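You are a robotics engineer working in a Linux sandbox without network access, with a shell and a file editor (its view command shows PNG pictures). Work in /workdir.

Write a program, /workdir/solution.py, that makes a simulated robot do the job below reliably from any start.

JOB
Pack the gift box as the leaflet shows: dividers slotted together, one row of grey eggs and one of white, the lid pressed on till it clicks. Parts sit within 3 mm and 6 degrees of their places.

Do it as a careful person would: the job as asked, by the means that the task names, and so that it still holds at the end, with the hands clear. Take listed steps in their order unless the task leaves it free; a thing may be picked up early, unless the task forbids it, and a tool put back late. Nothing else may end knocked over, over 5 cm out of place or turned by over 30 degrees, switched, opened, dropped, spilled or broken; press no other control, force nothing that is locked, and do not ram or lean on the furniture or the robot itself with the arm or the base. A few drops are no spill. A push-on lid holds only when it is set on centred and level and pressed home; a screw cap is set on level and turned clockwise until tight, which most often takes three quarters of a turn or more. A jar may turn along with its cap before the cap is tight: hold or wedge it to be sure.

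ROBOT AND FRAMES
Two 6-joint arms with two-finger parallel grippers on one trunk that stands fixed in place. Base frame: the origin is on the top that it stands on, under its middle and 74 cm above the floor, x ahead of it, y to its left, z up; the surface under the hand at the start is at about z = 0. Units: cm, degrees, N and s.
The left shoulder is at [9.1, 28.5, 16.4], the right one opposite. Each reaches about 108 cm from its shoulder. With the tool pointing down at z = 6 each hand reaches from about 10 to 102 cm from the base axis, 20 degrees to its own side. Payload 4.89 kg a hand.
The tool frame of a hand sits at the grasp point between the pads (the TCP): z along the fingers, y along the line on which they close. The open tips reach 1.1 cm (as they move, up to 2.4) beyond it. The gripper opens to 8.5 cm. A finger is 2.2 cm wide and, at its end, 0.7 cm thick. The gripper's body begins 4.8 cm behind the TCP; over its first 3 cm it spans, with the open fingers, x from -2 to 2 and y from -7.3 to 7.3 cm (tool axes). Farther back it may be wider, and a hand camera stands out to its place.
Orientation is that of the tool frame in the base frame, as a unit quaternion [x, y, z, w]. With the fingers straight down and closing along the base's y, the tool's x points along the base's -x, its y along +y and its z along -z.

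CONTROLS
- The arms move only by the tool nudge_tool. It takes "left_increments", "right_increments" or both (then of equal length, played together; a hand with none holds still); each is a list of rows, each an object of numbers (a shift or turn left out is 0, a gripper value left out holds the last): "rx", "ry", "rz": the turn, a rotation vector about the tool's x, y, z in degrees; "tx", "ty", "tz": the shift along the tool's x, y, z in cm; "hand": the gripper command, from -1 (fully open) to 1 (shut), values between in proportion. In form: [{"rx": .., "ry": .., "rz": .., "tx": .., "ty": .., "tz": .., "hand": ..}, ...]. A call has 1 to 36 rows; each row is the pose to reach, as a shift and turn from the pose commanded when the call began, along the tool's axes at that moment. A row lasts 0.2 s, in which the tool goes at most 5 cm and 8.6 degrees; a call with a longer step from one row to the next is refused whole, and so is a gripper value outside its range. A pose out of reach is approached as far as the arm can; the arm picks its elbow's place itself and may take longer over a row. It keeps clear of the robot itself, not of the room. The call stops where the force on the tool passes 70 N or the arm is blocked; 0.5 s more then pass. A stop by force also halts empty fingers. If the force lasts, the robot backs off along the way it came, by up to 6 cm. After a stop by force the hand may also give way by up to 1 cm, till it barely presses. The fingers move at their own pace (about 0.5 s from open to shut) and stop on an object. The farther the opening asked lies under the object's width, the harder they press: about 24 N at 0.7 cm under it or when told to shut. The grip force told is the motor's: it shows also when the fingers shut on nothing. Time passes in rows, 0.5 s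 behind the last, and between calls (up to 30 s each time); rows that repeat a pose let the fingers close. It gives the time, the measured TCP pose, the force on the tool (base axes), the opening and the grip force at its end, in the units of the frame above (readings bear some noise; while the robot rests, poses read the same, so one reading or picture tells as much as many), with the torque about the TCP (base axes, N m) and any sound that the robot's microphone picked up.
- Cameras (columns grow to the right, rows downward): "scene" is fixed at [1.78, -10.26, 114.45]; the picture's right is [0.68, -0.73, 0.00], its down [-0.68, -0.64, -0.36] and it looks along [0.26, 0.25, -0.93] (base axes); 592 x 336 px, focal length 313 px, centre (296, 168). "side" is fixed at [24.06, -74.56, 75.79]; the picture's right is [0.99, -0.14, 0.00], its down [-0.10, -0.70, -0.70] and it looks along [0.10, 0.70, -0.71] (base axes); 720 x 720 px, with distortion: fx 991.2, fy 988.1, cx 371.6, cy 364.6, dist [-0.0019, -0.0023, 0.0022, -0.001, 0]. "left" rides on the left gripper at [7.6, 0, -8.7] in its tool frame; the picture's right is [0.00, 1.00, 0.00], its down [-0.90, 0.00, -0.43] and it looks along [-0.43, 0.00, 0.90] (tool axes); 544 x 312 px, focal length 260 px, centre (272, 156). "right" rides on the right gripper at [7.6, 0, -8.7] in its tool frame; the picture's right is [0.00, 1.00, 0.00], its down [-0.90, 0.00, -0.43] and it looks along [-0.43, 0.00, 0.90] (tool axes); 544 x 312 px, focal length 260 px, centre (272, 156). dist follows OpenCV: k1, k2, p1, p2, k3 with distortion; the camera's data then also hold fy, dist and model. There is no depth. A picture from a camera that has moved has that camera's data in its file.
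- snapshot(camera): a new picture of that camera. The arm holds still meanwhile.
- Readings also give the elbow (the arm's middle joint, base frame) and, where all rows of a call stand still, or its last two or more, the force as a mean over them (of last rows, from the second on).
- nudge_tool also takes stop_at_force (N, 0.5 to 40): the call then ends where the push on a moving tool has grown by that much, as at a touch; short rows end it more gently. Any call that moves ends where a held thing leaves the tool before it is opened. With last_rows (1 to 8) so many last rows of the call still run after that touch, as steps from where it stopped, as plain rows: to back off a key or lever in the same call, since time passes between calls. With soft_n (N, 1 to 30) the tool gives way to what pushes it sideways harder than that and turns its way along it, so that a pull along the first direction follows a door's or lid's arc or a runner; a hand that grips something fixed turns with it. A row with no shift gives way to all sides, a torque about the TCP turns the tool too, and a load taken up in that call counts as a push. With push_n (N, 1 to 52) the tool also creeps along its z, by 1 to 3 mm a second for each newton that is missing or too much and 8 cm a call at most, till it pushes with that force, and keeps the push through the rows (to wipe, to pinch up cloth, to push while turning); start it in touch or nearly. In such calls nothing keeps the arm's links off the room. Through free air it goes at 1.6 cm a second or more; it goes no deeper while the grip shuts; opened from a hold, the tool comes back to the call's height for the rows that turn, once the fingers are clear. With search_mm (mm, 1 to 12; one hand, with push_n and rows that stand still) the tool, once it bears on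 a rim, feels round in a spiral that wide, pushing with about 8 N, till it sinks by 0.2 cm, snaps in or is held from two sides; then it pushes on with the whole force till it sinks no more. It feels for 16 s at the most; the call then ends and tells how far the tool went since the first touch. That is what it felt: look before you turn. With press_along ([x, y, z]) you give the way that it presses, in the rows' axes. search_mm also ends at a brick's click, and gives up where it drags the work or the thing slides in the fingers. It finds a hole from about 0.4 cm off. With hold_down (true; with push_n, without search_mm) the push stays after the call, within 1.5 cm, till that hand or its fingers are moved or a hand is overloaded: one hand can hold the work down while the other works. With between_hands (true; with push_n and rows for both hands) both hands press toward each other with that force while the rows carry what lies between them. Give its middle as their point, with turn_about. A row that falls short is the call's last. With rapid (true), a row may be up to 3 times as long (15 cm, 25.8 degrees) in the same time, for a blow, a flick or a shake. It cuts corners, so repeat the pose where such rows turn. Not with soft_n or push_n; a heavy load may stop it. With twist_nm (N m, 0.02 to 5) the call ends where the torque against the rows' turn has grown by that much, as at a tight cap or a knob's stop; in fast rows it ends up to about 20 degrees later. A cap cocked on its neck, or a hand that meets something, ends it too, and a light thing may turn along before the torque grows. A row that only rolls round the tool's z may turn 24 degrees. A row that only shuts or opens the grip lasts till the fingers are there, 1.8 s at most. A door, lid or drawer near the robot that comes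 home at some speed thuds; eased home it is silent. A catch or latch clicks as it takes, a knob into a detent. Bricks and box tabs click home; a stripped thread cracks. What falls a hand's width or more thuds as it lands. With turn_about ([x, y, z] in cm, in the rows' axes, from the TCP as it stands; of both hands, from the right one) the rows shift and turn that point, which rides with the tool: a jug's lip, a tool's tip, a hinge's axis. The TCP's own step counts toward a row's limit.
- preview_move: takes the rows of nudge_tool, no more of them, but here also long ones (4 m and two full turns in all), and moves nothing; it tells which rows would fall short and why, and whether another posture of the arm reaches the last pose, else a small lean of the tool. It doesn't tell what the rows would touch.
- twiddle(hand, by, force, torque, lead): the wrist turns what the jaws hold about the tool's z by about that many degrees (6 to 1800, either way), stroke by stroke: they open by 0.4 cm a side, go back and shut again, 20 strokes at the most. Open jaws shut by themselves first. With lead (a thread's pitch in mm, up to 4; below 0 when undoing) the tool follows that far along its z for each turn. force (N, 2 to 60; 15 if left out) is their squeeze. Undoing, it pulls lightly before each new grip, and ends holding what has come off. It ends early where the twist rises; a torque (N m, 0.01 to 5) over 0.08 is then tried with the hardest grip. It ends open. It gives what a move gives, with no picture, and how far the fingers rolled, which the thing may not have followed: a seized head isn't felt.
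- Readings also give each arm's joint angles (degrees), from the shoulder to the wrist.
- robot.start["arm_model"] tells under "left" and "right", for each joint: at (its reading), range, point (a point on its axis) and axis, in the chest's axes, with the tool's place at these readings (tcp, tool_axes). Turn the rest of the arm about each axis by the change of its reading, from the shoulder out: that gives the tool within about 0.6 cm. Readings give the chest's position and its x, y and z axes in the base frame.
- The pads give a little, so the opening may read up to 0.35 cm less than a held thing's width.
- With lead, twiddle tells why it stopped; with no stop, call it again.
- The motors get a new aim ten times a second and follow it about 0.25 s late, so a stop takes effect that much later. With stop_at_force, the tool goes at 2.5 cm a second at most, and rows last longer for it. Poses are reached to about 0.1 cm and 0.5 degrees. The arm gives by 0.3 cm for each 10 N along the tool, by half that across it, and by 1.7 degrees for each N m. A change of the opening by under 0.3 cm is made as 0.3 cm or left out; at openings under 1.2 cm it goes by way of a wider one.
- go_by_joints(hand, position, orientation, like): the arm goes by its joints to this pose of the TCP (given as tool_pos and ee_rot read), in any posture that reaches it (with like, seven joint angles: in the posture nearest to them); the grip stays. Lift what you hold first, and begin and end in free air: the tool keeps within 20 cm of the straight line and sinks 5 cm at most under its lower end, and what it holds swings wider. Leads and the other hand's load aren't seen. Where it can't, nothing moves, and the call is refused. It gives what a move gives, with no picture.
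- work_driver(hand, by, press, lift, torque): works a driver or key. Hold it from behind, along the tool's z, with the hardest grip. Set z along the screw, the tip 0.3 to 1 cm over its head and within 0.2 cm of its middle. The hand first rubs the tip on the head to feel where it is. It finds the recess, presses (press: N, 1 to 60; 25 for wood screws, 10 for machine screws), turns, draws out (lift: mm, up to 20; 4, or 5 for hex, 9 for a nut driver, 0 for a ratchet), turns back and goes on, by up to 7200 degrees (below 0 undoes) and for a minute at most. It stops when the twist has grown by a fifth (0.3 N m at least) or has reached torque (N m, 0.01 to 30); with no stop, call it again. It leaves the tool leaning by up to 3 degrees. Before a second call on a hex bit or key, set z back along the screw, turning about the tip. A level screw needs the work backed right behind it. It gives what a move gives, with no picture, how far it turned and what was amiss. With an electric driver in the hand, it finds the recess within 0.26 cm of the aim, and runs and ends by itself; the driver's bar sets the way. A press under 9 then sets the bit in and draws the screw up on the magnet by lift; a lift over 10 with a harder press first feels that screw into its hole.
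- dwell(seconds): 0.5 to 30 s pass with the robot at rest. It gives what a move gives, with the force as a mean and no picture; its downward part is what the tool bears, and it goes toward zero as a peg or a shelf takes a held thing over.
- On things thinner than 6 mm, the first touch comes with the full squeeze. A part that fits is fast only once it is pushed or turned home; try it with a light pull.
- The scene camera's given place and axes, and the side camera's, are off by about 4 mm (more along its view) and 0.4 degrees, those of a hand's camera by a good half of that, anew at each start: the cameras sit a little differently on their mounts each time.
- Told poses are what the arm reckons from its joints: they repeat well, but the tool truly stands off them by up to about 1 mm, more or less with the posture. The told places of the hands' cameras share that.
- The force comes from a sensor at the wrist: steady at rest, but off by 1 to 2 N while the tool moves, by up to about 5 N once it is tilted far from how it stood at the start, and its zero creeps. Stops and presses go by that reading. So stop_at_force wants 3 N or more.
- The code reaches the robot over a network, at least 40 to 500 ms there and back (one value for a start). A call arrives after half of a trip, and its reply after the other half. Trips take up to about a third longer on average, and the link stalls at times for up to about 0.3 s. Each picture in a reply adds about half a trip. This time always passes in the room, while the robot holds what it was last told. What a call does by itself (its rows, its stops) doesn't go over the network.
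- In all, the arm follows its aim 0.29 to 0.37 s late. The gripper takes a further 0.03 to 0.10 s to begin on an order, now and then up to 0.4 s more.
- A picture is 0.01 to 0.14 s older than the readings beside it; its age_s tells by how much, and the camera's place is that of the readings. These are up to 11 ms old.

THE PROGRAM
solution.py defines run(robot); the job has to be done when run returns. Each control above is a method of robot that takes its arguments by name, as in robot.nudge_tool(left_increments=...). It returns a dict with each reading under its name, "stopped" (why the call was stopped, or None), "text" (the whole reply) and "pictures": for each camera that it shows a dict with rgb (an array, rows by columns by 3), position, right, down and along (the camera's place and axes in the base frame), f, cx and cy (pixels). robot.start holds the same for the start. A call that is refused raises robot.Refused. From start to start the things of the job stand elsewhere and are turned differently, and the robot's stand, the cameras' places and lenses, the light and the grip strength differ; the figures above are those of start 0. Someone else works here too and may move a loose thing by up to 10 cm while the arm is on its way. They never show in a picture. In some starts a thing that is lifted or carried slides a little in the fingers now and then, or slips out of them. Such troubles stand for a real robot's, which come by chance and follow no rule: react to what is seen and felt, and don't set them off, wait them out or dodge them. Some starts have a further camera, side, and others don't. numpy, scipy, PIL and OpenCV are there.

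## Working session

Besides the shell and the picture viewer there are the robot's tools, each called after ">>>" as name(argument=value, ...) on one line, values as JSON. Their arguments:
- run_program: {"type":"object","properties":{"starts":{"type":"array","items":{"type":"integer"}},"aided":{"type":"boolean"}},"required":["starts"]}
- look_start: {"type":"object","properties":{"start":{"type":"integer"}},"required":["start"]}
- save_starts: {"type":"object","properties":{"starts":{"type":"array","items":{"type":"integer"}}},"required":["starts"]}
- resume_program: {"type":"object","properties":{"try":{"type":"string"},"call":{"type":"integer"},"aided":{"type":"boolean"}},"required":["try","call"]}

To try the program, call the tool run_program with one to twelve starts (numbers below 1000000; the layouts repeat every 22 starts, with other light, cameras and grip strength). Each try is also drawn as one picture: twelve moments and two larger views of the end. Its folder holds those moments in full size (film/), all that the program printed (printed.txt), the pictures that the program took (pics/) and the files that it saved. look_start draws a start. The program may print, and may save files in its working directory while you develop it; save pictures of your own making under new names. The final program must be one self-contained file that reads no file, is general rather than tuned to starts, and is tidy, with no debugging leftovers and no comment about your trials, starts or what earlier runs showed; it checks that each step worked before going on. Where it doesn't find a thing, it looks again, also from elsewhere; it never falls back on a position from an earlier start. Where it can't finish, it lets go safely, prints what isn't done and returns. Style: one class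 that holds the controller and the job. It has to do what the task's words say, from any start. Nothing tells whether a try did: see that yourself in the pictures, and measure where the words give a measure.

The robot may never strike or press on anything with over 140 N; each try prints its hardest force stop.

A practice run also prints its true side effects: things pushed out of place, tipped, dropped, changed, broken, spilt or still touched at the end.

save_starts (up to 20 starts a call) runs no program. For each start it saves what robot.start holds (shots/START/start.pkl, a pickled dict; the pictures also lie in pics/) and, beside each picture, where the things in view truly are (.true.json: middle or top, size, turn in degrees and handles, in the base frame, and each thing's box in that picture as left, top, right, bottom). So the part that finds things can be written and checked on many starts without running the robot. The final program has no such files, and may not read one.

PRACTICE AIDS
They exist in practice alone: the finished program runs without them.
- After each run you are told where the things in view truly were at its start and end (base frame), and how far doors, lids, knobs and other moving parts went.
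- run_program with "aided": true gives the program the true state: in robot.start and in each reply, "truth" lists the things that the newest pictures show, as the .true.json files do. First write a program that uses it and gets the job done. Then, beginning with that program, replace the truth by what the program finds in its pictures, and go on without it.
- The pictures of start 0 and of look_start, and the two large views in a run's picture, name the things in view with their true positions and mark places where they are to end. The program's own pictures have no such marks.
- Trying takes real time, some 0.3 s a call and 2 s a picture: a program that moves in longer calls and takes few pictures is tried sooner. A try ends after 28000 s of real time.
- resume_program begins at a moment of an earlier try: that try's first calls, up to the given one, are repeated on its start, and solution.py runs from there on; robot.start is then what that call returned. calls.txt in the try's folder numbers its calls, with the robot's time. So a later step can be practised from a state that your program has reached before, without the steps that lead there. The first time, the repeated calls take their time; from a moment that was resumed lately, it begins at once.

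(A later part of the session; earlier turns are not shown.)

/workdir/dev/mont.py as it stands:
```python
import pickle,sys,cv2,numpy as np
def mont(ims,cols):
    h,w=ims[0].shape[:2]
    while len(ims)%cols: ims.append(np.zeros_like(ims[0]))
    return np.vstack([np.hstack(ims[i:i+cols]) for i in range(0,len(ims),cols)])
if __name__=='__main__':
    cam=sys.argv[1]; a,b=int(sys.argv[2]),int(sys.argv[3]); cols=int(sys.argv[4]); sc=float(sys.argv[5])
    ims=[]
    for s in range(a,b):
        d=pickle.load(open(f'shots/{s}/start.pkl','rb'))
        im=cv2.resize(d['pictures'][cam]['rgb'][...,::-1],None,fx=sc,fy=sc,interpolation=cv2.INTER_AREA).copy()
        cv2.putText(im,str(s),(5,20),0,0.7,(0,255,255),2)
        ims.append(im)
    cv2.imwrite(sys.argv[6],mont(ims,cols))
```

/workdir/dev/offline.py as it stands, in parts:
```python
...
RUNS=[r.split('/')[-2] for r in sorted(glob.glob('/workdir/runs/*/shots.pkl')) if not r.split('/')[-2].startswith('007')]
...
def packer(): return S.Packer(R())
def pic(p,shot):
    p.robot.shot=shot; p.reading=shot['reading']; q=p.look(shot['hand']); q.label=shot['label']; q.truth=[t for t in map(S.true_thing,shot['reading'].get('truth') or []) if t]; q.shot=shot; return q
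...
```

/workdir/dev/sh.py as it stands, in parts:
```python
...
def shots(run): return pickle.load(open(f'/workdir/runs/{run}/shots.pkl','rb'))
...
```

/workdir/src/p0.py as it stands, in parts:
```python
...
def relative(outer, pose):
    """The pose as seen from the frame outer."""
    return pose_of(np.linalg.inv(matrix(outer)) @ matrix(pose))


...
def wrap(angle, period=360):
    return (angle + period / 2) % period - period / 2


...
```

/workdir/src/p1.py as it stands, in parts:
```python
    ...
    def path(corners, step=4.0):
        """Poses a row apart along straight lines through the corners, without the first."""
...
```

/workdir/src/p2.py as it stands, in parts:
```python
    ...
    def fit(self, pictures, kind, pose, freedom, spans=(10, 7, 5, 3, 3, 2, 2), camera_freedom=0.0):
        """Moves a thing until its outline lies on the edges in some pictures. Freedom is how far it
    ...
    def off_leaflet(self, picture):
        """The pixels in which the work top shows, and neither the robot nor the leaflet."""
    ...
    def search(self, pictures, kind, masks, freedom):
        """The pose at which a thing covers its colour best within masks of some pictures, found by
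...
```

```bash
cd /workdir; cat src/p2.py src/p3.py
```

```text
    # ------------------------------------------------------------------ seeing

    def look(self, hand):
        """A picture from a hand's camera, balanced so that the work top is grey."""
        shot = self.robot.snapshot(camera=hand)['pictures'][hand]
        rgb = shot['rgb'].astype(np.float32)
        picture = SimpleNamespace(hand=hand, pose=self.pose(hand), f=shot['f'],
                                  centre=np.array([shot['cx'], shot['cy']]) - 0.5)
        rows, columns = np.indices(rgb.shape[:2])
        flat = (np.dstack([columns, rows]) - picture.centre) / picture.f
        picture.rays = unit(np.dstack([flat, np.ones(rows.shape)])).astype(np.float32)
        picture.seen = ~self.robot_mask(picture)
        colours = cv2.blur(rgb, (5, 5))[picture.seen][::7]
        colours = colours[(colours.min(1) > 50) & (colours.max(1) < 245)]
        tints = np.log(colours / colours[:, 1:2])
        for radius in (0.2, 0.12, 0.08, 0.05)[0 if picture.pose[2] > 30 else 2:]:
            near = np.linalg.norm(tints - self.tint[hand], axis=1) < radius
            if near.sum() > 2000:
                self.tint[hand] = np.median(tints[near], axis=0)
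        picture.rgb = (rgb / np.exp(self.tint[hand])).astype(np.float32)
        return picture

    def camera(self, picture):
        return matrix(picture.pose) @ self.mount[picture.hand]

    def project(self, picture, points):
        """Pixels and depths of points given in the base frame."""
        local = carry(np.linalg.inv(self.camera(picture)), points)
        depth = np.maximum(local[..., 2], 0.5)
        return local[..., :2] / depth[..., None] * picture.f + picture.centre, depth

    def on_level(self, picture, height):
        """For each pixel, the point where its ray comes down to a height."""
        camera = self.camera(picture)
        rays = picture.rays @ camera[:3, :3].T
        return camera[:3, 3] + rays * (camera[2, 3] - height) / np.maximum(-rays[..., 2:], 0.01)

    def cover(self, picture, points):
        """The pixels within the outline of some points."""
        mask = np.zeros(picture.rays.shape[:2], np.uint8)
        cv2.fillConvexPoly(mask, cv2.convexHull(self.project(picture, points)[0].round().astype(np.int32)), 1)
        return mask > 0

    def robot_mask(self, picture):
        """The pixels in which the robot hides the work top."""
        hand, other = picture.hand, OTHER[picture.hand]
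        post = np.r_[np.linspace((-11, 0, 8.6), (6, 0, 8.6), 6), np.linspace((0, 0, 3), (-16, 0, 74), 20)]
        centres = np.r_[self.arm(hand, picture.pose)[0][0, :WRIST - 4], post,
                        self.arm(other, self.pose(other), self.opening(other))[0][0]]
        radii = np.r_[RADII[:WRIST - 4], [3.5] * len(post), RADII] * 1.1
        centres = carry(np.linalg.inv(self.camera(picture)), centres)
        limit = np.sqrt(np.maximum((centres ** 2).sum(1) - radii ** 2, 1))
        coarse = (picture.rays[1::2, 1::2] @ (centres.T / limit).astype(np.float32)).max(-1) > 1
        mask = cv2.resize(coarse.astype(np.uint8), picture.rays.shape[1::-1]) > 0
        half, tip = self.opening(hand) / 2, tip_length(self.opening(hand))
        pad = [(half - 0.1, -tip - 0.15), (half + 1.0, -tip - 0.15), (half + 1.7, 2.5 - tip), (half - 0.1, 4.5 - tip)]
        link = [(half - 0.2, 3.8 - tip), (half + 2.3, 3.7 - tip), (half / 2 + 4.2, 5.3), (0.8, 6.0)]
        for side in (-1, 1):
            for outline, depth in ((pad, 1.2), (link, 1.5)):
                corners = [(x, side * y, z) for x in (-depth, depth) for y, z in outline]
                mask |= self.cover(picture, carry(matrix(picture.pose), np.array(corners)))
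        return mask

    @staticmethod
    def hues(rgb):
        """Redness and yellowness: the logarithms of red over green and of green over blue."""
        logs = np.log(np.maximum(rgb, 0) + 6)
        return logs[..., 0] - logs[..., 1], logs[..., 1] - logs[..., 2]

    def coloured(self, kind, rgb):
        """Whether colours are those of a kind of thing."""
        red, yellow = self.hues(rgb)
        if kind in DIVIDERS:
            return (yellow > 0.13) & (yellow - red > 0.05)
        if kind == 'box':
            return (red > 0.33) & (yellow < 0.03)
        if kind == 'lid':
            return (red > 0.45) | (red + yellow > 0.7)
        if kind == 'grey':
            return (red < -0.11) & (yellow < 0.03)
        return (np.abs(red + 0.03) < 0.07) & (yellow < (-0.07 if kind == 'leaflet' else -0.04))

    @staticmethod
    def outline(kind, eye):
        """Points on a thing's outline as seen from an eye, with outward normals, in its frame."""
        if kind in EGGS:
            axis = eye / EGG
            first = unit(np.cross(axis, (0.3, 1, 0.1)))
            ring = CIRCLE[:, :1] * first + CIRCLE[:, 1:2] * unit(np.cross(axis, first))
            points = axis / (axis @ axis) + ring * np.sqrt(1 - 1 / (axis @ axis))
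            return points * EGG, unit(points / EGG)
        samples = []
        for middle, half in np.array(SHAPES[kind]):
            facing = np.sign(eye - middle) * (np.abs(eye - middle) > half)
            for along, first, second in ((0, 1, 2), (1, 2, 0), (2, 0, 1)):
                for signs in ((-1, -1), (-1, 1), (1, -1), (1, 1)):
                    if (facing[first] == signs[0]) != (facing[second] == signs[1]):
                        corner, tangent = np.zeros(3), np.eye(3)[along]
                        corner[[first, second]] = signs
                        reach = max(half[along] - 0.3, 0.05)
                        samples += [(middle + corner * half + t * tangent, tangent, corner)
                                    for t in np.linspace(-reach, reach, int(reach * 6) + 4)]
        if kind == 'lid':
            samples += [((x, 0, 3.85) + 1.56 * out, (-out[1], out[0], 0), out) for x in (-6.79, 6.79) for out in CIRCLE]
        points, tangents, outward = np.array(samples).transpose(1, 0, 2)
        normals = unit(np.cross(points - eye, tangents))
        normals *= np.sign((normals * outward).sum(1, keepdims=True))
        rays = points + 0.01 * normals - eye + 1e-9
        free = np.ones(len(points), bool)
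        for middle, half in np.array(SHAPES[kind]):
            low, high = (middle - half - eye) / rays, (middle + half - eye) / rays
            free &= np.minimum(low, high).max(1) > np.maximum(low, high).min(1)
        return points[free], normals[free]

    def edges(self, picture, kind, pixels, directions, span):
        """Looks for a thing's edge up to span pixels to either side of where it is expected.
        Gives the offsets, which of them were found, and which places were in view."""
        steps = np.arange(-span - 2.5, span + 2.6, 0.5)
        grid = (pixels[:, None] + directions[:, None] * steps[:, None]).astype(np.float32)
        profile = cv2.remap(picture.rgb, grid, None, cv2.INTER_CUBIC)
        seen = cv2.remap(picture.seen.astype(np.uint8), grid, None, cv2.INTER_NEAREST) > 0
        if kind in EGGS:
            features = np.dstack([np.log(np.maximum(profile.mean(2), 0) + 20), *np.multiply(3, self.hues(profile))])
            strength = np.linalg.norm(features[:, 3:-7] - features[:, 7:-3], axis=2) * 130
            fits = self.coloured(kind, profile[:, :-10]) * 0.5 + 0.5
            fits = fits * np.where(self.coloured('grey', profile[:, 10:]) & (kind == 'grey'), 0.5, 1)
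        else:
            feature = profile @ np.float32((-0.3, 1.3, -1) if kind in DIVIDERS else (1, -1, 0))
            strength = (feature[:, 3:-7] - feature[:, 7:-3]) * (1 if kind in DIVIDERS else 0.6)
            red, yellow = self.hues(profile)
            if kind in DIVIDERS:
                inside = (yellow[:, 2:-8] > 0.09) & (yellow - red > -0.15)[:, 2:-8]
                outside = ~self.coloured(kind, profile[:, 10:])
            else:
                inside, outside = red[:, :-10] > 0.2, red[:, 10:] < np.maximum(0.45 * red[:, :-10], 0.15)
            fits = inside & outside
        offsets = steps[5:-5]
        peaks = np.zeros(strength.shape, bool)
        peaks[:, 1:-1] = (strength[:, 1:-1] >= strength[:, :-2]) & (strength[:, 1:-1] > strength[:, 2:])
        merit = strength * fits * (peaks & seen[:, :-10] & seen[:, 10:] & (strength > 5))
        best = (merit * np.exp(-0.7 * (offsets / span) ** 2)).argmax(1).clip(1, len(offsets) - 2)
        index = np.arange(len(best))
        before, peak, after = (strength[index, best + step] for step in (-1, 0, 1))
        shift = 0.25 * (before - after) / np.minimum(before - 2 * peak + after, -1e-6)
        middle = len(steps) // 2
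        return offsets[best] + shift, merit[index, best] > 0, seen[:, middle - 5] & seen[:, middle + 5]

    def fit(self, pictures, kind, pose, freedom, spans=(10, 7, 5, 3, 3, 2, 2), camera_freedom=0.0):
        """Moves a thing until its outline lies on the edges in some pictures. Freedom is how far it
        may shift along and turn about its own x, y and z. Gives its pose and the share of its
        outline that was met; with camera_freedom the camera's mount is corrected as well."""
        frame = matrix(pose)
        scale = np.r_[freedom, np.broadcast_to(camera_freedom, 6)] * np.tile(np.repeat([1, np.pi / 180], 3), 2)
        moved, support = np.zeros(12), 0.0
        for span in spans:
            rows, offsets, in_view, total = [], [], 0, 0
            for picture in pictures:
                to_camera = np.linalg.inv(self.camera(picture)) @ frame
                points, normals = self.outline(kind, np.linalg.inv(to_camera)[:3, 3])
                local, turned = carry(to_camera, points), normals @ to_camera[:3, :3].T
                pixels, depth = self.project(picture, carry(frame, points))
                offset, found, seen = self.edges(picture, kind, pixels, unit(turned[:, :2]), span)
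                gain = picture.f / depth / np.linalg.norm(turned[:, :2], axis=1)
                row = np.c_[normals, np.cross(points, normals), -turned, -np.cross(local, turned)]
                rows.append((row * gain[:, None])[found])
                offsets.append(offset[found])
                in_view, total = in_view + seen.sum(), total + len(seen)
            rows, offsets = np.concatenate(rows) * scale, np.concatenate(offsets)
            step = np.zeros(12)
            for tolerance in (0.5 * span, 0.25 * span, 0.2 * span):
                weights = 1 / (1 + ((offsets - rows @ step) / tolerance) ** 2) ** 2 / (0.15 * span + 0.3) ** 2
                step = np.linalg.solve(rows.T * weights @ rows + np.eye(12), rows.T * weights @ offsets - moved)
            moved += step
            support = (np.abs(offsets - rows @ step) < 0.9).sum() / max(in_view, 0.3 * total)
            frame = frame @ twist(step[:6] * scale[:6])
            self.mount[pictures[0].hand] = self.mount[pictures[0].hand] @ twist(step[6:] * scale[6:])
        return pose_of(frame), support

    def off_leaflet(self, picture):
        """The pixels in which the work top shows, and neither the robot nor the leaflet."""
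        x, y, _ = self.on_level(picture, 2.5).transpose(2, 0, 1)
        mask = picture.seen & (x > AREA[0]) & (x < AREA[1]) & (np.abs(y) < AREA[2])
        if self.leaflet is None:
            return mask
        sheet = matrix(compose(self.leaflet.pose, (0, 0, 0, 0, -54, 0)))
        to_sheet = np.linalg.inv(sheet) @ self.camera(picture)
        rays = picture.rays @ to_sheet[:3, :3].T
        reach = -to_sheet[2, 3] / (rays[..., 2] + 1e-9)
        up, side = (to_sheet[axis, 3] + reach * rays[..., axis] for axis in (0, 1))
        return mask & ~((reach > 0) & (up > 0.5) & (up < 35) & (np.abs(side) < 22))

    def search(self, pictures, kind, masks, freedom):
        """The pose at which a thing covers its colour best within masks of some pictures, found by
        breeding random poses, and its misfit in cm."""
        inner, outer = PROBES[kind]
        random = np.random.default_rng(len(pictures))
        fields, seeds = [], []
        for picture, mask in zip(pictures, masks):
            colour = self.coloured(kind, cv2.GaussianBlur(picture.rgb, (0, 0), 0.8)) & mask
            colour = cv2.morphologyEx(colour.astype(np.uint8), cv2.MORPH_OPEN, np.ones((2, 2)))
            field = cv2.distanceTransform(1 - colour, cv2.DIST_L2, 3) - cv2.distanceTransform(colour, cv2.DIST_L2, 3)
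            fields.append(np.where(picture.seen, np.minimum(field, 999), np.nan).astype(np.float32))
            seeds.append(self.on_level(picture, inner[:, 2].mean() + RESTING[kind])[colour > 0])
        seeds = np.concatenate(seeds)
        if len(seeds) < 30:
            return None, np.inf
        poses = np.c_[random.choice(seeds, 4000)[:, :2], np.tile((RESTING[kind], 0, 0, 0), (4000, 1))]
        spread = np.array(freedom, float)
        for round_ in range(16):
            poses = poses + random.normal(size=poses.shape) * spread * (np.arange(len(poses)) >= 60 * (round_ > 0))[:, None]
            points, cap = carry(matrix(poses), np.r_[inner, outer]), max(3 * 0.75 ** round_, 0.5)
            misfit = 0
            for picture, field in zip(pictures, fields):
                pixels, depth = self.project(picture, points)
                away = cv2.remap(field, pixels.astype(np.float32), None, cv2.INTER_NEAREST, borderValue=np.nan)
                away = away * depth / picture.f
                misfit = misfit + np.nan_to_num(away[:, :len(inner)].clip(0, cap), nan=0.4 * cap).mean(1)
                misfit = misfit + np.nan_to_num((-away[:, len(inner):]).clip(0, cap), nan=0.1 * cap).mean(1)
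            order = np.argsort(misfit)[:60]
            poses = np.tile(poses[order], (15, 1))
            spread = np.minimum(spread, (3, 3, 1.5, 30, 15, 50)) * 0.8
        return poses[0], misfit[order[0]] / len(pictures)

    def eggs_in(self, picture):
        """The eggs that a picture shows."""
        camera = self.camera(picture)[:3, 3]
        x, y = np.meshgrid(*[np.arange(c - 1.1 * camera[2], c + 1.1 * camera[2], 0.4) for c in camera[:2]])
        points = np.dstack([x, y, np.full(x.shape, 2.4)])
        pixels = self.project(picture, points)[0].astype(np.float32)
        top = cv2.remap(cv2.GaussianBlur(picture.rgb, (0, 0), 1), pixels, None, cv2.INTER_LINEAR)
        free = cv2.remap(self.off_leaflet(picture).astype(np.float32), pixels, None, cv2.INTER_NEAREST)
        radius = np.hypot(*np.mgrid[-11:12, -11:12]) * 0.4

        def mean(values, zone):
            kernel = zone / zone.sum()
            return cv2.filter2D(values * free, -1, kernel) / (cv2.filter2D(free, -1, kernel) + 0.02)

        red, yellow = self.hues(top)
        eggs = []
        for kind, feature, least in (('grey', -red.clip(-0.2, 0), 0.07),
                                     ('white', np.log(top[..., 2] + 6) - 2 * yellow.clip(-0.15, 0.05), 0.25)):
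            contrast = mean(feature, radius < 1.8) - mean(feature, (radius > 3.2) & (radius < 4.4))
            contrast *= (mean(self.coloured(kind, top).astype(np.float32), radius < 1.6) > 0.6) * free
            peaks = np.argwhere((contrast > least) & (contrast == cv2.dilate(contrast, np.ones((9, 9)))))
            for row, column in sorted(peaks, key=lambda peak: -contrast[tuple(peak)])[:8]:
                spans = np.maximum(np.array([1.2, 0.9, 0.6, 0.4, 0.25, 0, 0]) * picture.f / camera[2], 2).round()
                pose, support = max((self.fit([picture], kind, (*points[row, column], yaw, 0, 0), (2, 2, 0.3, 0, 0, 60), spans)
                                     for yaw in (0, 90)), key=lambda result: result[1])
                if support > 0.0 and all(np.linalg.norm(egg.pose[:2] - pose[:2]) > 3.5 for egg in eggs):
                    eggs.append(SimpleNamespace(kind=kind, pose=pose, support=support, contrast=contrast[row, column]))
        return eggs

    # ---------------------------------------------------------------- choosing

    def view(self, hand, point, distance, yaws=range(0, 360, 30), pitches=(12, 0, 25, -15)):
        """Brings a hand's camera to look at a point from a distance."""
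        turns = np.array([(*point, yaw, pitch, 0) for pitch in pitches for yaw in yaws])
        poses = compose(turns, (7.6 - 0.24 * distance, 0, 0.97 * distance - 8.7, 0, 0, 0))
        room = np.minimum(self.own_room(hand, poses, self.opening(hand), self.load[hand], FREE_HEIGHT), 1)
        cost = (np.abs(wrap(poses[:, 3] - self.pose(hand)[3])) / 90 + np.abs(poses[:, 4] - pitches[0]) / 8
                - 5 * room)
        if room.max() < -1:
            raise RuntimeError(f'the {hand} camera cannot get there')
        self.travel(hand, poses[cost.argmin()])

    @staticmethod
    def grips(kind):
        """The ways to hold a thing: the hand's pose on it, the width held, and a cost."""
        options = []
        for pitch in (0, 12, -12, 24, -24, 36, -36):
            for flip in (0, 180):
                if kind in EGGS:
                    for turn in (0, 20, -20, 40, -40, 65, -65, 90):
                        width = 2 * np.hypot(2.25 * np.cos(np.radians(turn)), 2.75 * np.sin(np.radians(turn)))
                        grip = compose((0, 0, 0, flip + turn, pitch, 0), (0, 0, tip_length(width) - 0.25, 0, 0, 0))
                        options.append((grip, width, abs(pitch) / 8 + min(abs(turn), 50) / 20))
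                else:
                    along, height, width = HOLDS[kind]
                    centre = compose((0, 0, 0, flip, 0, 0), (along, 0, height - 1.7, 0, pitch, 0))
                    options.append((compose(centre, (0, 0, 1.7, 0, 0, 0)), width, abs(pitch) / 3))
        return [np.array(column) for column in zip(*options)]

    def spare_room(self, hand, poses, opening, load=None):
        """The room that an arm has at each pose when the other one rests where it is best."""
        shared = [self.shared_room(hand, poses, opening, load, rest) for rest in self.rests(OTHER[hand])]
        return np.minimum(self.own_room(hand, poses, opening, load), np.max(shared, 0))

    def choose(self, things, spot):
        """The best thing, hand and grip for filling a spot of the box."""
        plans = []
        for thing in things:
            neighbours = self.blocks([t for t in (self.box, *self.things) if t is not thing])
            grips, widths, costs = self.grips(thing.kind)
            grasps = compose(thing.pose, grips)
            hovers = compose(grasps, (0, 0, HOVER, 0, 0, 0))
            puts = [compose(compose(self.box.pose, spot), compose((0, 0, 0, flip, 0, 0), grips)) for flip in (0, 180)]
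            for hand in HANDS:
                pick = np.minimum(self.spare_room(hand, grasps, 6.5), self.spare_room(hand, hovers, 6.5))
                put = np.max([np.minimum(self.spare_room(hand, p, 5), self.spare_room(hand, raised(p, 7), 5))
                              for p in puts], 0)
                room = np.minimum(np.minimum(pick, put), 1.5)
                for index in np.flatnonzero(room > -2.5):
                    for play in (2.0, 1.1):
                        centres = self.arm(hand, grasps[index], widths[index] + play)[0]
                        gap = min(block_gaps(centres[:, JAWS:], RADII[JAWS:], neighbours)[0], 0.6)
                        cost = (costs[index] - 3 * room[index] - 12 * gap - play + 1.2 * (hand != self.active)
                                + 6 * sum(h == hand and np.allclose(g, grips[index]) and
                                          np.linalg.norm(p - thing.pose[:3]) < 2 for h, g, p in self.failed))
                        plans.append(SimpleNamespace(cost=cost, thing=thing, hand=hand, grip=grips[index],
                                                     width=widths[index], opening=widths[index] + play,
                                                     room=room[index], gap=gap))
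        if not plans:
            raise RuntimeError(f'no arm reaches the {NAMES[things[0].kind]}')
        return min(plans, key=lambda plan: plan.cost)
```

```bash
cd /workdir; cat src/stub.py; cat dev/offline.py dev/sh.py dev/t_eggs.py; cat dev/fake.py
```

```text
KIND = {'long divider': 'long', 'short divider': 'short', 'grey duck egg': 'grey', 'white duck egg': 'white', 'clear lid': 'lid', 'gift box': 'box', 'leaflet': 'leaflet'}
def true_thing(t):
    k = KIND.get(t['name'])
    if k is None: return None
    p = np.r_[t['centre'], t['yaw'], 0, 0].astype(float)
    if k == 'box': p[2] -= 1.7
    if k == 'lid': p[2] -= 3.1
    if k in EGGS and p[2] < 2.35: p[2] = 2.25
    if k == 'leaflet': p = compose(p + (0, 0, -p[2], 90, 0, 0), (-9.65, 0, 0, 0, 0, 0))
    return SimpleNamespace(kind=k, pose=p, tilt=t['tilt'])
VIEWS = (('right', 42, -12), ('right', 22, -20), ('right', 38, -40), ('left', 45, 25), ('left', 22, 12), ('left', 30, 48), ('left', 2, 16))

class Truthful(Packer):
    active = 'right'
    shots = None
    def snap(self, hand, label):
        self.reading = {**self.reading, **self.robot.snapshot(camera=hand)}
        if self.shots is not None:
            p = dict(self.reading['pictures'][hand]); p['png'] = cv2.imencode('.png', p.pop('rgb'))[1]
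            p.update(label=label, hand=hand, reading={k: v for k, v in self.reading.items() if k not in ('pictures', 'text')}, load=self.load[hand] and (self.load[hand].kind, self.load[hand].grip))
            self.shots.append(p)
        return self.absorb()
    def absorb(self):
        seen = [t for t in map(true_thing, self.reading['truth']) if t]
        loose = []
        for t in seen:
            if t.kind == 'leaflet': self.leaflet = t
            elif t.kind == 'box':
                if self.box is not None:
                    t.pose[3] = self.box.pose[3] + wrap(t.pose[3] - self.box.pose[3], 180)
                    if np.abs(t.pose - self.box.pose)[:2].max() > 0.35: print('BOX MOVED', self.reading['time'], self.box.pose[:4], t.pose[:4])
                self.box = t
        for t in seen:
            if t.kind in ('leaflet', 'box'): continue
            inside = self.box is not None and np.all(np.abs(relative(self.box.pose, t.pose)[:2]) < (9.5, 5.2))
            if inside or t.pose[2] > 4 or any(l and l.kind == t.kind and np.linalg.norm(compose(self.pose(h), l.grip)[:3] - t.pose[:3]) < 2 for h, l in self.load.items()): continue
            loose.append(t)
        for t in loose:
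            old = [o for o in self.things if o.kind == t.kind and np.linalg.norm(o.pose[:2] - t.pose[:2]) < 2.1]
            if old:
                t.pose[3] = old[0].pose[3] + wrap(t.pose[3] - old[0].pose[3], 180); old[0].pose = t.pose; old[0].tilt = t.tilt; old[0].time = self.reading['time']
            else:
                if self.reading['time'] > 0 and self.verbose: print('NEW', self.reading['time'], t.kind, t.pose[:4], t.tilt)
                t.time = self.reading['time']; self.things.append(t)
        return seen
    def held(self, hand, label, seen):
        load = self.load[hand]; here = self.pose(hand)
        want = compose(here, load.grip)
        c = sorted([t for t in seen if t.kind == load.kind], key=lambda t: np.linalg.norm(t.pose[:3] - want[:3]))
        if not c: print('  not seen', label); return
        t = c[0]; t.pose[3] = want[3] + wrap(t.pose[3] - want[3], 180)
        d = relative(want, t.pose)[:4]
        if np.abs(d[:3]).max() > 0.22 or abs(d[3]) > 2 or abs(t.tilt - load.tilt) > 3: print('  SLID', load.kind, label, self.reading['time'], np.round(d, 2), 'tilt', load.tilt, t.tilt, 'open', self.opening(hand), 'z', t.pose[2])
        if np.abs(d[:3]).max() > 3: self.load[hand] = None; raise RuntimeError('lost')
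        t.pose[4:] = want[4:]
        if np.abs(d[:3]).max() > 0.12 or abs(d[3]) > 1: load.grip = relative(here, t.pose)
    def install(self, kind, spot, n):
        for _ in range(3):
            cands = [t for t in self.things if t.kind == kind]
            if not cands:
                self.reading = {**self.reading, **self.robot.snapshot(camera='scene')}; self.absorb(); continue
            plan = self.choose(cands, spot); hand = self.active = plan.hand; thing = plan.thing
            if self.shots is not None and hand not in self.done:
                self.done.add(hand)
                for i in range(4):
                    self.view(hand, self.box.pose[:3], (20, 30)[i % 2] + 4, [self.box.pose[3] + 45 + 90 * i]); self.snap(hand, f'cal{i}')
            if 0: print(n, kind, hand, np.round(thing.pose[:4], 1), np.round(plan.grip[3:5]), 'room %.1f gap %.1f open %.1f' % (plan.room, plan.gap, plan.opening))
            self.plans.append(plan)
            self.set_grip(hand, plan.opening)
            grasp = compose(thing.pose, plan.grip)
            self.travel(hand, compose(grasp, (0, 0, HOVER, 0, 0, 0)), [grasp])
            self.snap(hand, f'{n}hover')
            if thing.time == self.reading['time'] and np.linalg.norm(compose(thing.pose, plan.grip)[:3] - grasp[:3]) < 0.6: break
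            print('  GONE', kind)
            if thing.time != self.reading['time']: self.things = [t for t in self.things if t is not thing]
        else: raise RuntimeError('not found')
        grasp = compose(thing.pose, plan.grip)
        self.straight(hand, compose(grasp, (0, 0, 4.5, 0, 0, 0)))
        if self.straight(hand, grasp, stop_at_force=6): print('  touched', self.pose(hand) - grasp)
        if np.linalg.norm(self.pose(hand)[:3] - grasp[:3]) > 0.25: print('  SHORT', np.round(self.pose(hand) - grasp, 2), self.reading['text'].split('\n')[-1])
        self.set_grip(hand, 0)
        if abs(self.opening(hand) - plan.width) > 0.3: print('  opening', self.opening(hand), plan.width)
        self.load[hand] = SimpleNamespace(kind=kind, grip=relative(self.pose(hand), thing.pose), tilt=thing.tilt); self.things = [t for t in self.things if t is not thing]
        self.held(hand, 'gripped', self.snap(hand, f'{n}gripped'))
        self.follow(hand, self.path([self.pose(hand), raised(self.pose(hand), 2.5), raised(compose(self.pose(hand), (0, 0, 5.5, 0, 0, 0)), 2.5)], 2))
        self.held(hand, 'lifted', self.snap(hand, f'{n}lifted'))
        load = self.load[hand]
        def put(flip): return compose(compose(compose(self.box.pose, spot), (0, 0, 0, flip, 0, 0)), relative(load.grip, np.zeros(6)))
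        lift = 5.4 if kind == 'lid' else 7
        flip = max((0, 180), key=lambda f: min(self.spare_room(hand, [put(f), raised(put(f), lift)], self.opening(hand), load).min(), 1.5) - abs(wrap(put(f)[3] - self.pose(hand)[3])) / 400)
        for _ in range(3):
            goal = put(flip)
            self.travel(hand, raised(goal, lift), [goal])
            self.held(hand, 'over', self.snap(hand, f'{n}over'))
            if np.linalg.norm(put(flip)[:2] - goal[:2]) < 1: break
        self.straight(hand, raised(put(flip), {'lid': 2.2}.get(kind, 3.6)))
        self.held(hand, 'near', self.snap(hand, f'{n}near'))
        self.straight(hand, raised(put(flip), {'lid': 2.2}.get(kind, 3.6)))
        goal = put(flip)
        if kind in EGGS:
            low = (self.arm(hand, goal, self.opening(hand))[0][0, FINGERS:, 2] - RADII[FINGERS:]).min()
            if self.straight(hand, raised(goal, max(3.55 - low, 0)), 0.5, stop_at_force=5): print('  egg touched', self.pose(hand)[2] - goal[2])
        else:
            self.straight(hand, raised(goal, -1.2 if kind == 'lid' else -0.3), 0.3, stop_at_force=24 if kind == 'lid' else 5)
            if abs(self.pose(hand)[2] - goal[2]) > 0.12: print(n, '  down', np.round(self.pose(hand)[2] - goal[2], 2), self.reading[hand + '_force'], [l for l in self.reading['text'].split('\n') if 'heard' in l])
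        self.snap(hand, f'{n}down')
        self.set_grip(hand, self.opening(hand) + (0.5 if kind in EGGS else 1.3)); self.load[hand] = None
        self.rise(hand, 10)
        want = compose(self.box.pose, spot)
        t = min([t for t in self.snap(hand, f'{n}after') if t.kind == kind], key=lambda t: np.linalg.norm(t.pose[:3] - want[:3]))
        d = relative(want, t.pose); d[3] = wrap(d[3], 180)
        if np.abs(d[:3]).max() > 0.22 or abs(d[3]) > 3 or (kind not in EGGS and t.tilt > 2): print(n, kind, '  placed', np.round(d[:4], 2), t.tilt)
    verbose = True
    def pack(self):
        self.done = set(); self.plans = []
        self.absorb()
        for hand in HANDS: self.rise(hand, 38 - self.pose(hand)[2], 4)
        for hand, x, y in VIEWS:
            self.view(hand, (x, y, 0), 48); self.snap(hand, 'survey')
        for n, (kind, spot) in enumerate(SPOTS):
            for _ in range(3):
                try: self.install(kind, spot, n); break
                except RuntimeError as e:
                    print('SETBACK', e)
                    if self.shots is None: raise
                    for h in HANDS:
                        if self.pose(h)[2] < 13: self.rise(h, 10)
                        self.snap(h, 'setback')
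        self.travel(self.active, self.rests(self.active)[0])

def run(robot):
    import pickle
    np.set_printoptions(suppress=True, linewidth=200)
    p = Truthful(robot); p.shots = []
    try: p.pack()
    finally: pickle.dump(p.shots, open('shots.pkl', 'wb'))
import sys,pickle,glob,time,cv2; sys.path[:0]=['/workdir','/workdir/dev']
import numpy as np
from types import SimpleNamespace as NS
import solution as S
from sh import shots,bgr
from mont import mont
np.set_printoptions(suppress=True,linewidth=200,precision=2)
RUNS=[r.split('/')[-2] for r in sorted(glob.glob('/workdir/runs/*/shots.pkl')) if not r.split('/')[-2].startswith('007')]
class R:
    def __init__(s): s.start=pickle.load(open('/workdir/shots/0/start.pkl','rb'))
    def snapshot(s,camera): return {'pictures':{camera:dict(s.shot,rgb=cv2.imdecode(s.shot['png'],1))}}
def packer(): return S.Packer(R())
def pic(p,shot):
    p.robot.shot=shot; p.reading=shot['reading']; q=p.look(shot['hand']); q.label=shot['label']; q.truth=[t for t in map(S.true_thing,shot['reading'].get('truth') or []) if t]; q.shot=shot; return q
def show(q,scale=1): return np.clip(q.rgb[...,::-1]*scale,0,255).astype(np.uint8).copy()
import sys,pickle,cv2,numpy as np
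sys.path.insert(0,'/workdir/dev')
from mont import mont
def shots(run): return pickle.load(open(f'/workdir/runs/{run}/shots.pkl','rb'))
def bgr(p): return cv2.imdecode(p['png'],1)[...,::-1].copy()
if __name__=='__main__':
    out,cols,sc=sys.argv[1],int(sys.argv[2]),float(sys.argv[3]); ims=[]
    for a in sys.argv[4:]:
        run,idx=a.split(':'); s=shots(run)
        if not idx: print(run,' '.join(f"{i}:{p['label']}" for i,p in enumerate(s))); continue
        for i in idx.split(','):
            for p in ([s[int(i)]] if i.isdigit() else [p for p in s if p['label']==i]):
                im=cv2.resize(bgr(p),None,fx=sc,fy=sc,interpolation=cv2.INTER_AREA if sc<1 else cv2.INTER_CUBIC); cv2.putText(im,f"{run[4:]} {i} {p['label']}",(4,14),0,.45,(0,255,255),1); ims.append(im)
    if ims: cv2.imwrite(out,mont(ims,cols))
import sys; sys.path.insert(0,'/workdir/dev')
from offline import *
rows=[]; miss=[]; ims=[]; t0=time.time(); n=0
for run in RUNS:
    p=packer()
    for i,s in enumerate(shots(run)):
        if s['label']!='survey' and not (s['label'][1:]=='hover' and s['label'][0] in '345678'): continue
        q=pic(p,s); p.leaflet=([t for t in q.truth if t.kind=='leaflet'] or [p.leaflet])[0]
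        eggs=p.eggs_in(q); n+=1; T=[t for t in q.truth if t.kind in S.EGGS]; far=s['label']=='survey'
        for e in eggs:
            d=[np.linalg.norm(t.pose[:2]-e.pose[:2]) if t.kind==e.kind else 99 for t in T] or [99]; k=np.argmin(d)
            rows.append((far,e.kind=='white',d[k],S.wrap(e.pose[3]-T[k].pose[3],180) if T else 0,e.support,e.contrast,RUNS.index(run),i,*e.pose[:3]))
        m=p.off_leaflet(q)
        for t in T:
            uv=p.project(q,t.pose[None,:3]+2*S.CIRCLE[::8])[0].round().astype(int)
            if (uv>=0).all() and (uv<[544,312]).all() and m[uv[:,1],uv[:,0]].all() and not any(e.kind==t.kind and np.linalg.norm(t.pose[:2]-e.pose[:2])<1.5 for e in eggs): miss.append((run,i,s['label'],t.kind,t.pose[:3],uv[0]))
r=np.array(rows); print(n,'pics',(time.time()-t0)/n); pickle.dump((r,miss),open('/tmp/eggs.pkl','wb'))
for far in (1,0):
    for w in (0,1):
        a=r[(r[:,0]==far)&(r[:,1]==w)]; g=a[a[:,2]<1.5]; b=a[a[:,2]>=1.5]; P=lambda v,q=(50,90,99):np.percentile(v,q) if len(v) else []
        print('far',far,'white',w,'true',len(g),'err',P(g[:,2]),'yaw',P(abs(g[:,3])),'sup',P(g[:,4],(1,5,20,50)),'con',P(g[:,5],(1,5,50)),'| false',len(b),'sup',P(b[:,4],(50,80,95,100)))
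print(len(miss)); [print(m) for m in miss[:15]]
import sys,time,pickle,copy; sys.path[:0]=['/workdir','/workdir/dev']
import numpy as np
from scipy.spatial.transform import Rotation as Rot
import solution as S
from truth import truth
class Fake:
    def __init__(s,n,things=None):
        s.start=pickle.load(open(f'/workdir/shots/{n}/start.pkl','rb')); s.start['truth']=s.truth=things or copy.deepcopy(truth(n)); s.r=dict(s.start); s.held={}; s.rows=0
    def nudge_tool(s,stop_at_force=None,**k):
        (key,rows),=k.items(); h=key.split('_')[0]; assert 1<=len(rows)<=36
        r=s.r=dict(s.r); p0=np.array(r[h+'_tool_pos']); R0=Rot.from_quat(r[h+'_ee_rot']); pp,RR=p0,R0; s.rows+=len(rows)
        for w in rows:
            p=p0+R0.apply([w.get(a,0) for a in('tx','ty','tz')]); R=R0*Rot.from_rotvec([w.get(a,0) for a in('rx','ry','rz')],degrees=True)
            assert np.linalg.norm(p-pp)<5 and np.degrees((RR.inv()*R).magnitude())<8.6
            pp,RR=p,R
            if 'hand' in w:
                o=(1-w['hand'])*4.25; s.held.pop(h,None)
                if o<.1:
                    t=min((t for t in s.truth if t['name'] in S.KIND and t['name']!='gift box'),key=lambda t:np.linalg.norm(np.array(t['centre'])-p+[0,0,2]))
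                    s.held[h]=t; o={'c':1.6,'l':.3,'s':.3}.get(t['name'][0],4.5)
                r[h+'_opening']=o
        if h in s.held:
            t=s.held[h]; D=R*R0.inv(); t['centre']=list(p+D.apply(np.array(t['centre'])-p0)); v=D.apply([np.cos(np.radians(t['yaw'])),np.sin(np.radians(t['yaw'])),0]); t['yaw']=np.degrees(np.arctan2(v[1],v[0]))
        r[h+'_tool_pos']=list(p); r[h+'_ee_rot']=list(R.as_quat()); r['time']+=.2*len(rows)+.5; return r
    def snapshot(s,camera):
        s.r=dict(s.r); s.r['time']+=.1; return s.r
if __name__=='__main__':
    np.set_printoptions(suppress=True,linewidth=200)
    for n in map(int,sys.argv[1:]):
        f=Fake(n); p=S.Truthful(f); p.verbose=False; t=time.time()
        try: p.pack()
        except RuntimeError as e: print('FAIL',e,len(p.plans))
        print(n,'cpu %.0f sim %.0f'%(time.time()-t,f.r['time']),' '.join('%s%d/%d%s'%(q.hand[0],S.wrap(q.grip[3]+.1,180),q.grip[4],'(r%.1f g%.1f)'%(q.room,q.gap) if q.room<1 or q.gap<.4 else '') for q in p.plans))
```

View /workdir/start0/pics/000_side.png

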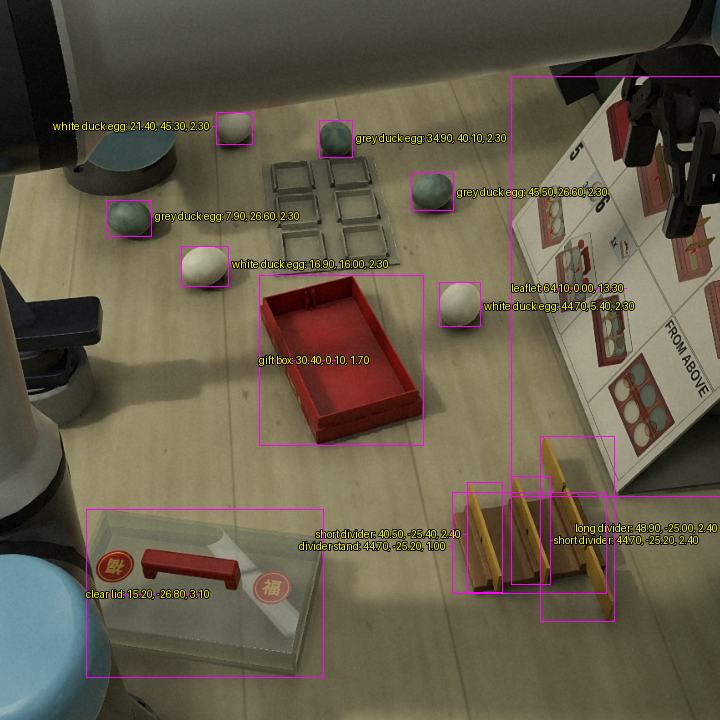

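```bash
cd /workdir; python dev/sh.py /tmp/a.png 3 1 008_start0: ; python dev/sh.py /tmp/a.png 3 0.9 008_start0:0,1,3,7,8,11,12,13,14,15,16,17
```

```text
008_start0 0:survey 1:survey 2:survey 3:survey 4:survey 5:survey 6:survey 7:cal0 8:cal1 9:cal2 10:cal3 11:0hover 12:0gripped 13:0lifted 14:0over 15:0near 16:0down 17:0after 18:1hover 19:1gripped 20:1lifted 21:1over 22:1near 23:1down 24:1after 25:2hover 26:2gripped 27:2lifted 28:2over 29:2near 30:2down 31:2after 32:3hover 33:3gripped 34:3lifted 35:3over 36:3near 37:3down 38:3after 39:4hover 40:4gripped 41:4lifted 42:4over 43:4near 44:4down 45:4after 46:5hover 47:5gripped 48:5lifted 49:5over 50:5near 51:5down 52:5after 53:6hover 54:6gripped 55:6lifted 56:6over 57:6near 58:6down 59:6after 60:7hover 61:7gripped 62:7lifted 63:7over 64:7near 65:7down 66:7after 67:8hover 68:8gripped 69:8lifted 70:8over 71:8near 72:8down 73:8after 74:cal0 75:cal1 76:cal2 77:cal3 78:9hover 79:9gripped 80:9lifted 81:9over 82:9near 83:9down 84:9after
```

View /tmp/a.png

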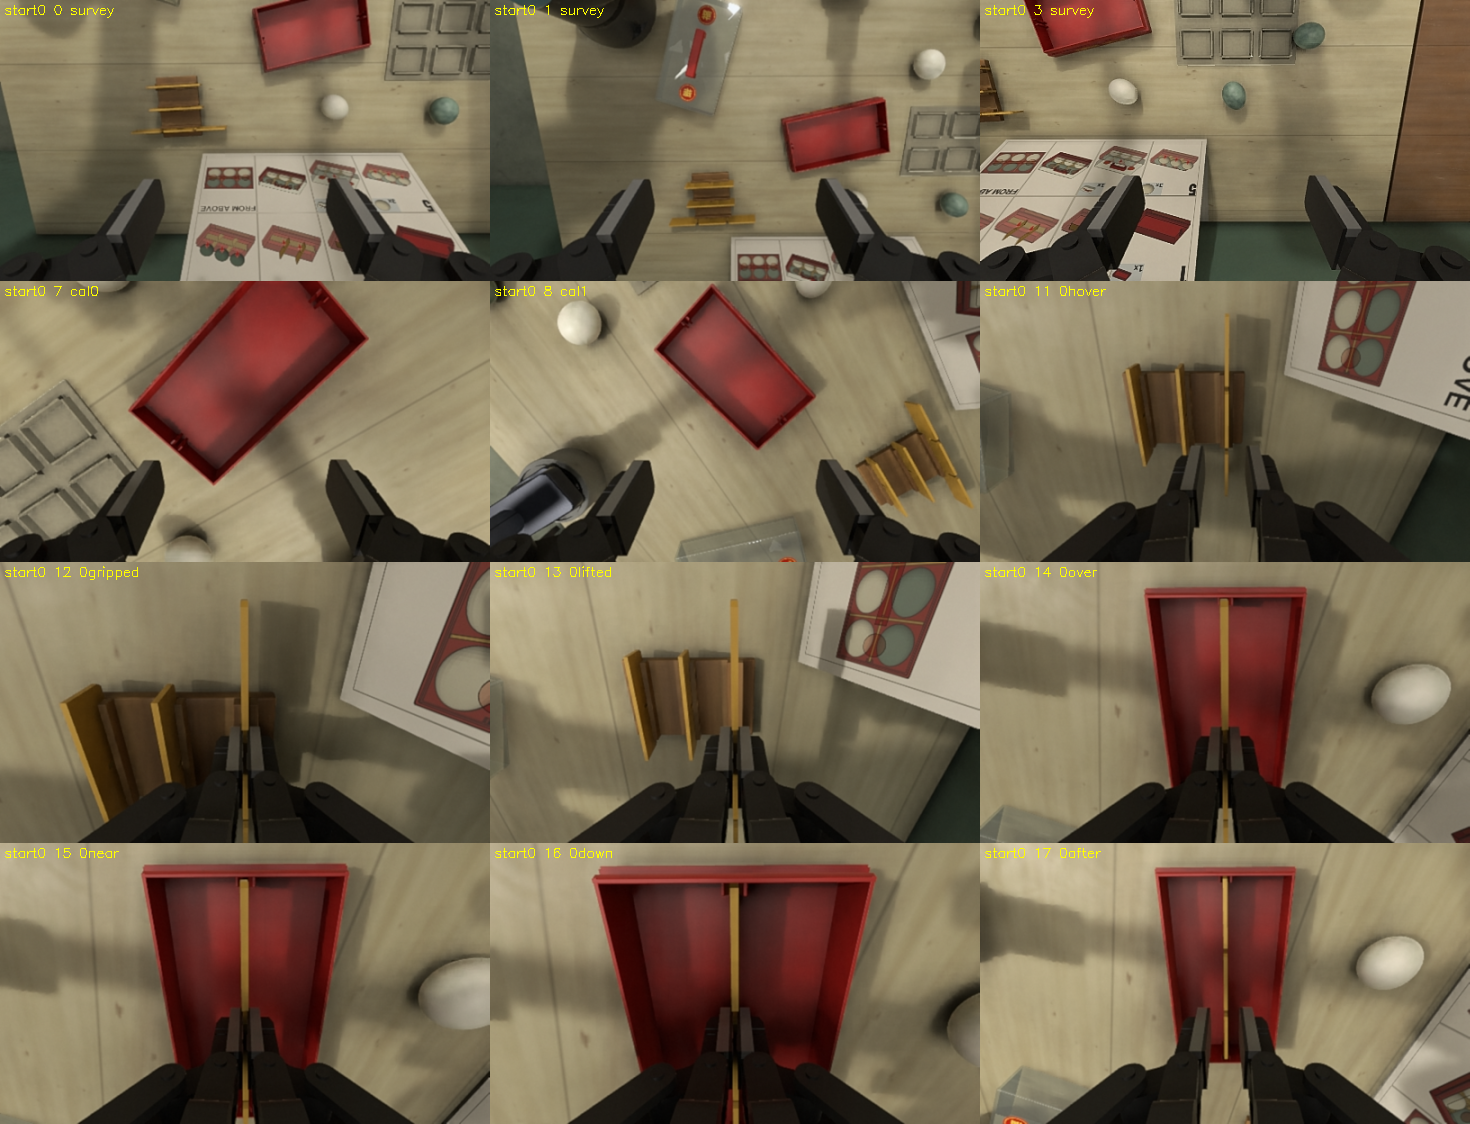

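```bash
cd /workdir; cat > dev/t_search.py <<'EOF'
import sys; sys.path.insert(0,'/workdir/dev')
from offline import *
def err(pose,t,period=180):
    d=S.relative(t.pose,pose); d[3]=S.wrap(d[3],period); return d
for run in RUNS:
    p=packer(); sh=shots(run)
    Q=[pic(p,s) for s in sh if s['label']=='survey']
    T={}
    for q in Q:
        for t in q.truth: T.setdefault(t.kind,t)
    t0=time.time()
    pose,m=p.search(Q,'leaflet',[q.seen for q in Q],(3,3,0,4,0,0)); print(run,'leaflet',err(pose,T['leaflet'],360)[:4],'%.2f'%m,'%.1fs'%(time.time()-t0))
    p.leaflet=NS(kind='leaflet',pose=pose)
    M=[p.off_leaflet(q) for q in Q]
    for kind in ('box','lid'):
        t0=time.time(); pose,m=p.search(Q,kind,M,(4,4,0,90,0,0))
        f,s=p.fit(Q,kind,pose,(1,1,0,5,0,0))
        print('   ',kind,err(pose,T[kind])[:4],'%.2f'%m,'%.1fs'%(time.time()-t0),'fit',err(f,T[kind])[:4],'%.2f'%s)
EOF
python dev/t_search.py
```

```text
008_start0 leaflet [-0.11 -0.1   0.    0.91] 0.12 0.3s
    box [ 0.45 -0.41  0.   -0.76] 0.11 0.4s fit [ 0.27 -0.05  0.   -0.76] 0.65
    lid [-0.2  -0.61  0.    0.79] 0.14 0.3s fit [-0.03 -0.46 -0.    0.79] 0.56
009_start1 leaflet [-0.06  0.04  0.    1.03] 0.11 0.3s
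    box [-0.23 -0.37  0.    0.77] 0.12 0.4s fit [-0.09 -0.27 -0.01  0.77] 0.49
    lid [-0.15 -0.    0.   -0.23] 0.15 0.3s fit [ 0.04 -0.46  0.   -0.23] 0.66
009_start11 leaflet [ 0.12 -0.05  0.    1.19] 0.11 0.3s
    box [-0.28  0.03  0.    0.1 ] 0.10 0.4s fit [ 0.1  -0.11  0.    0.1 ] 0.63
    lid [32.84 -3.89  0.    4.62] 0.21 0.3s fit [33.1  -3.74  0.    4.62] 0.11
009_start17 leaflet [-0.12  0.61  0.    0.1 ] 0.12 0.3s
    box [-0.19 -0.08  0.   -2.51] 0.14 0.4s fit [-0.1  -0.06  0.   -2.51] 0.42
    lid [ 0.08 -0.05  0.    0.27] 0.16 0.3s fit [ 0.07  0.21 -0.    0.27] 0.67
009_start3 leaflet [ 0.1   0.21  0.   -1.26] 0.12 0.3s
    box [-0.11  0.19  0.   -0.4 ] 0.10 0.4s fit [-0.02  0.32  0.   -0.4 ] 0.56
    lid [ 0.3  -0.09  0.    0.16] 0.18 0.3s fit [ 0.31 -0.55  0.    0.16] 0.88
009_start4 leaflet [-0.02  0.38  0.    0.45] 0.12 0.3s
    box [ 0.15 -0.05  0.    1.21] 0.07 0.4s fit [0.2  0.08 0.   1.21] 0.48
    lid [0.28 0.07 0.   0.06] 0.18 0.3s fit [ 0.15 -0.02  0.    0.06] 0.72
009_start5 leaflet [ 0.14  0.06  0.   -1.68] 0.12 0.3s
    box [ 0.2  -0.13  0.   -1.27] 0.11 0.4s fit [-0.07  0.16  0.   -1.27] 0.66
    lid [-0.    0.07  0.   -1.35] 0.19 0.3s fit [ 0.07  0.07  0.   -1.35] 0.78
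009_start7 leaflet [-0.    0.8   0.    0.72] 0.09 0.3s
    box [-0.27  0.18  0.   -0.91] 0.10 0.4s fit [-0.18 -0.01  0.   -0.91] 0.73
    lid [ 0.06 -0.31  0.   -0.07] 0.18 0.3s fit [ 0.21 -0.2  -0.   -0.07] 0.81
009_start8 leaflet [-0.12 -0.43  0.    0.06] 0.11 0.3s
    box [ 0.07 -0.42  0.    1.54] 0.11 0.4s fit [ 0.05 -0.19  0.01  1.54] 0.49
    lid [-0.02 -0.05  0.    0.48] 0.17 0.3s fit [-0.16  0.02 -0.01  0.48] 0.59
```

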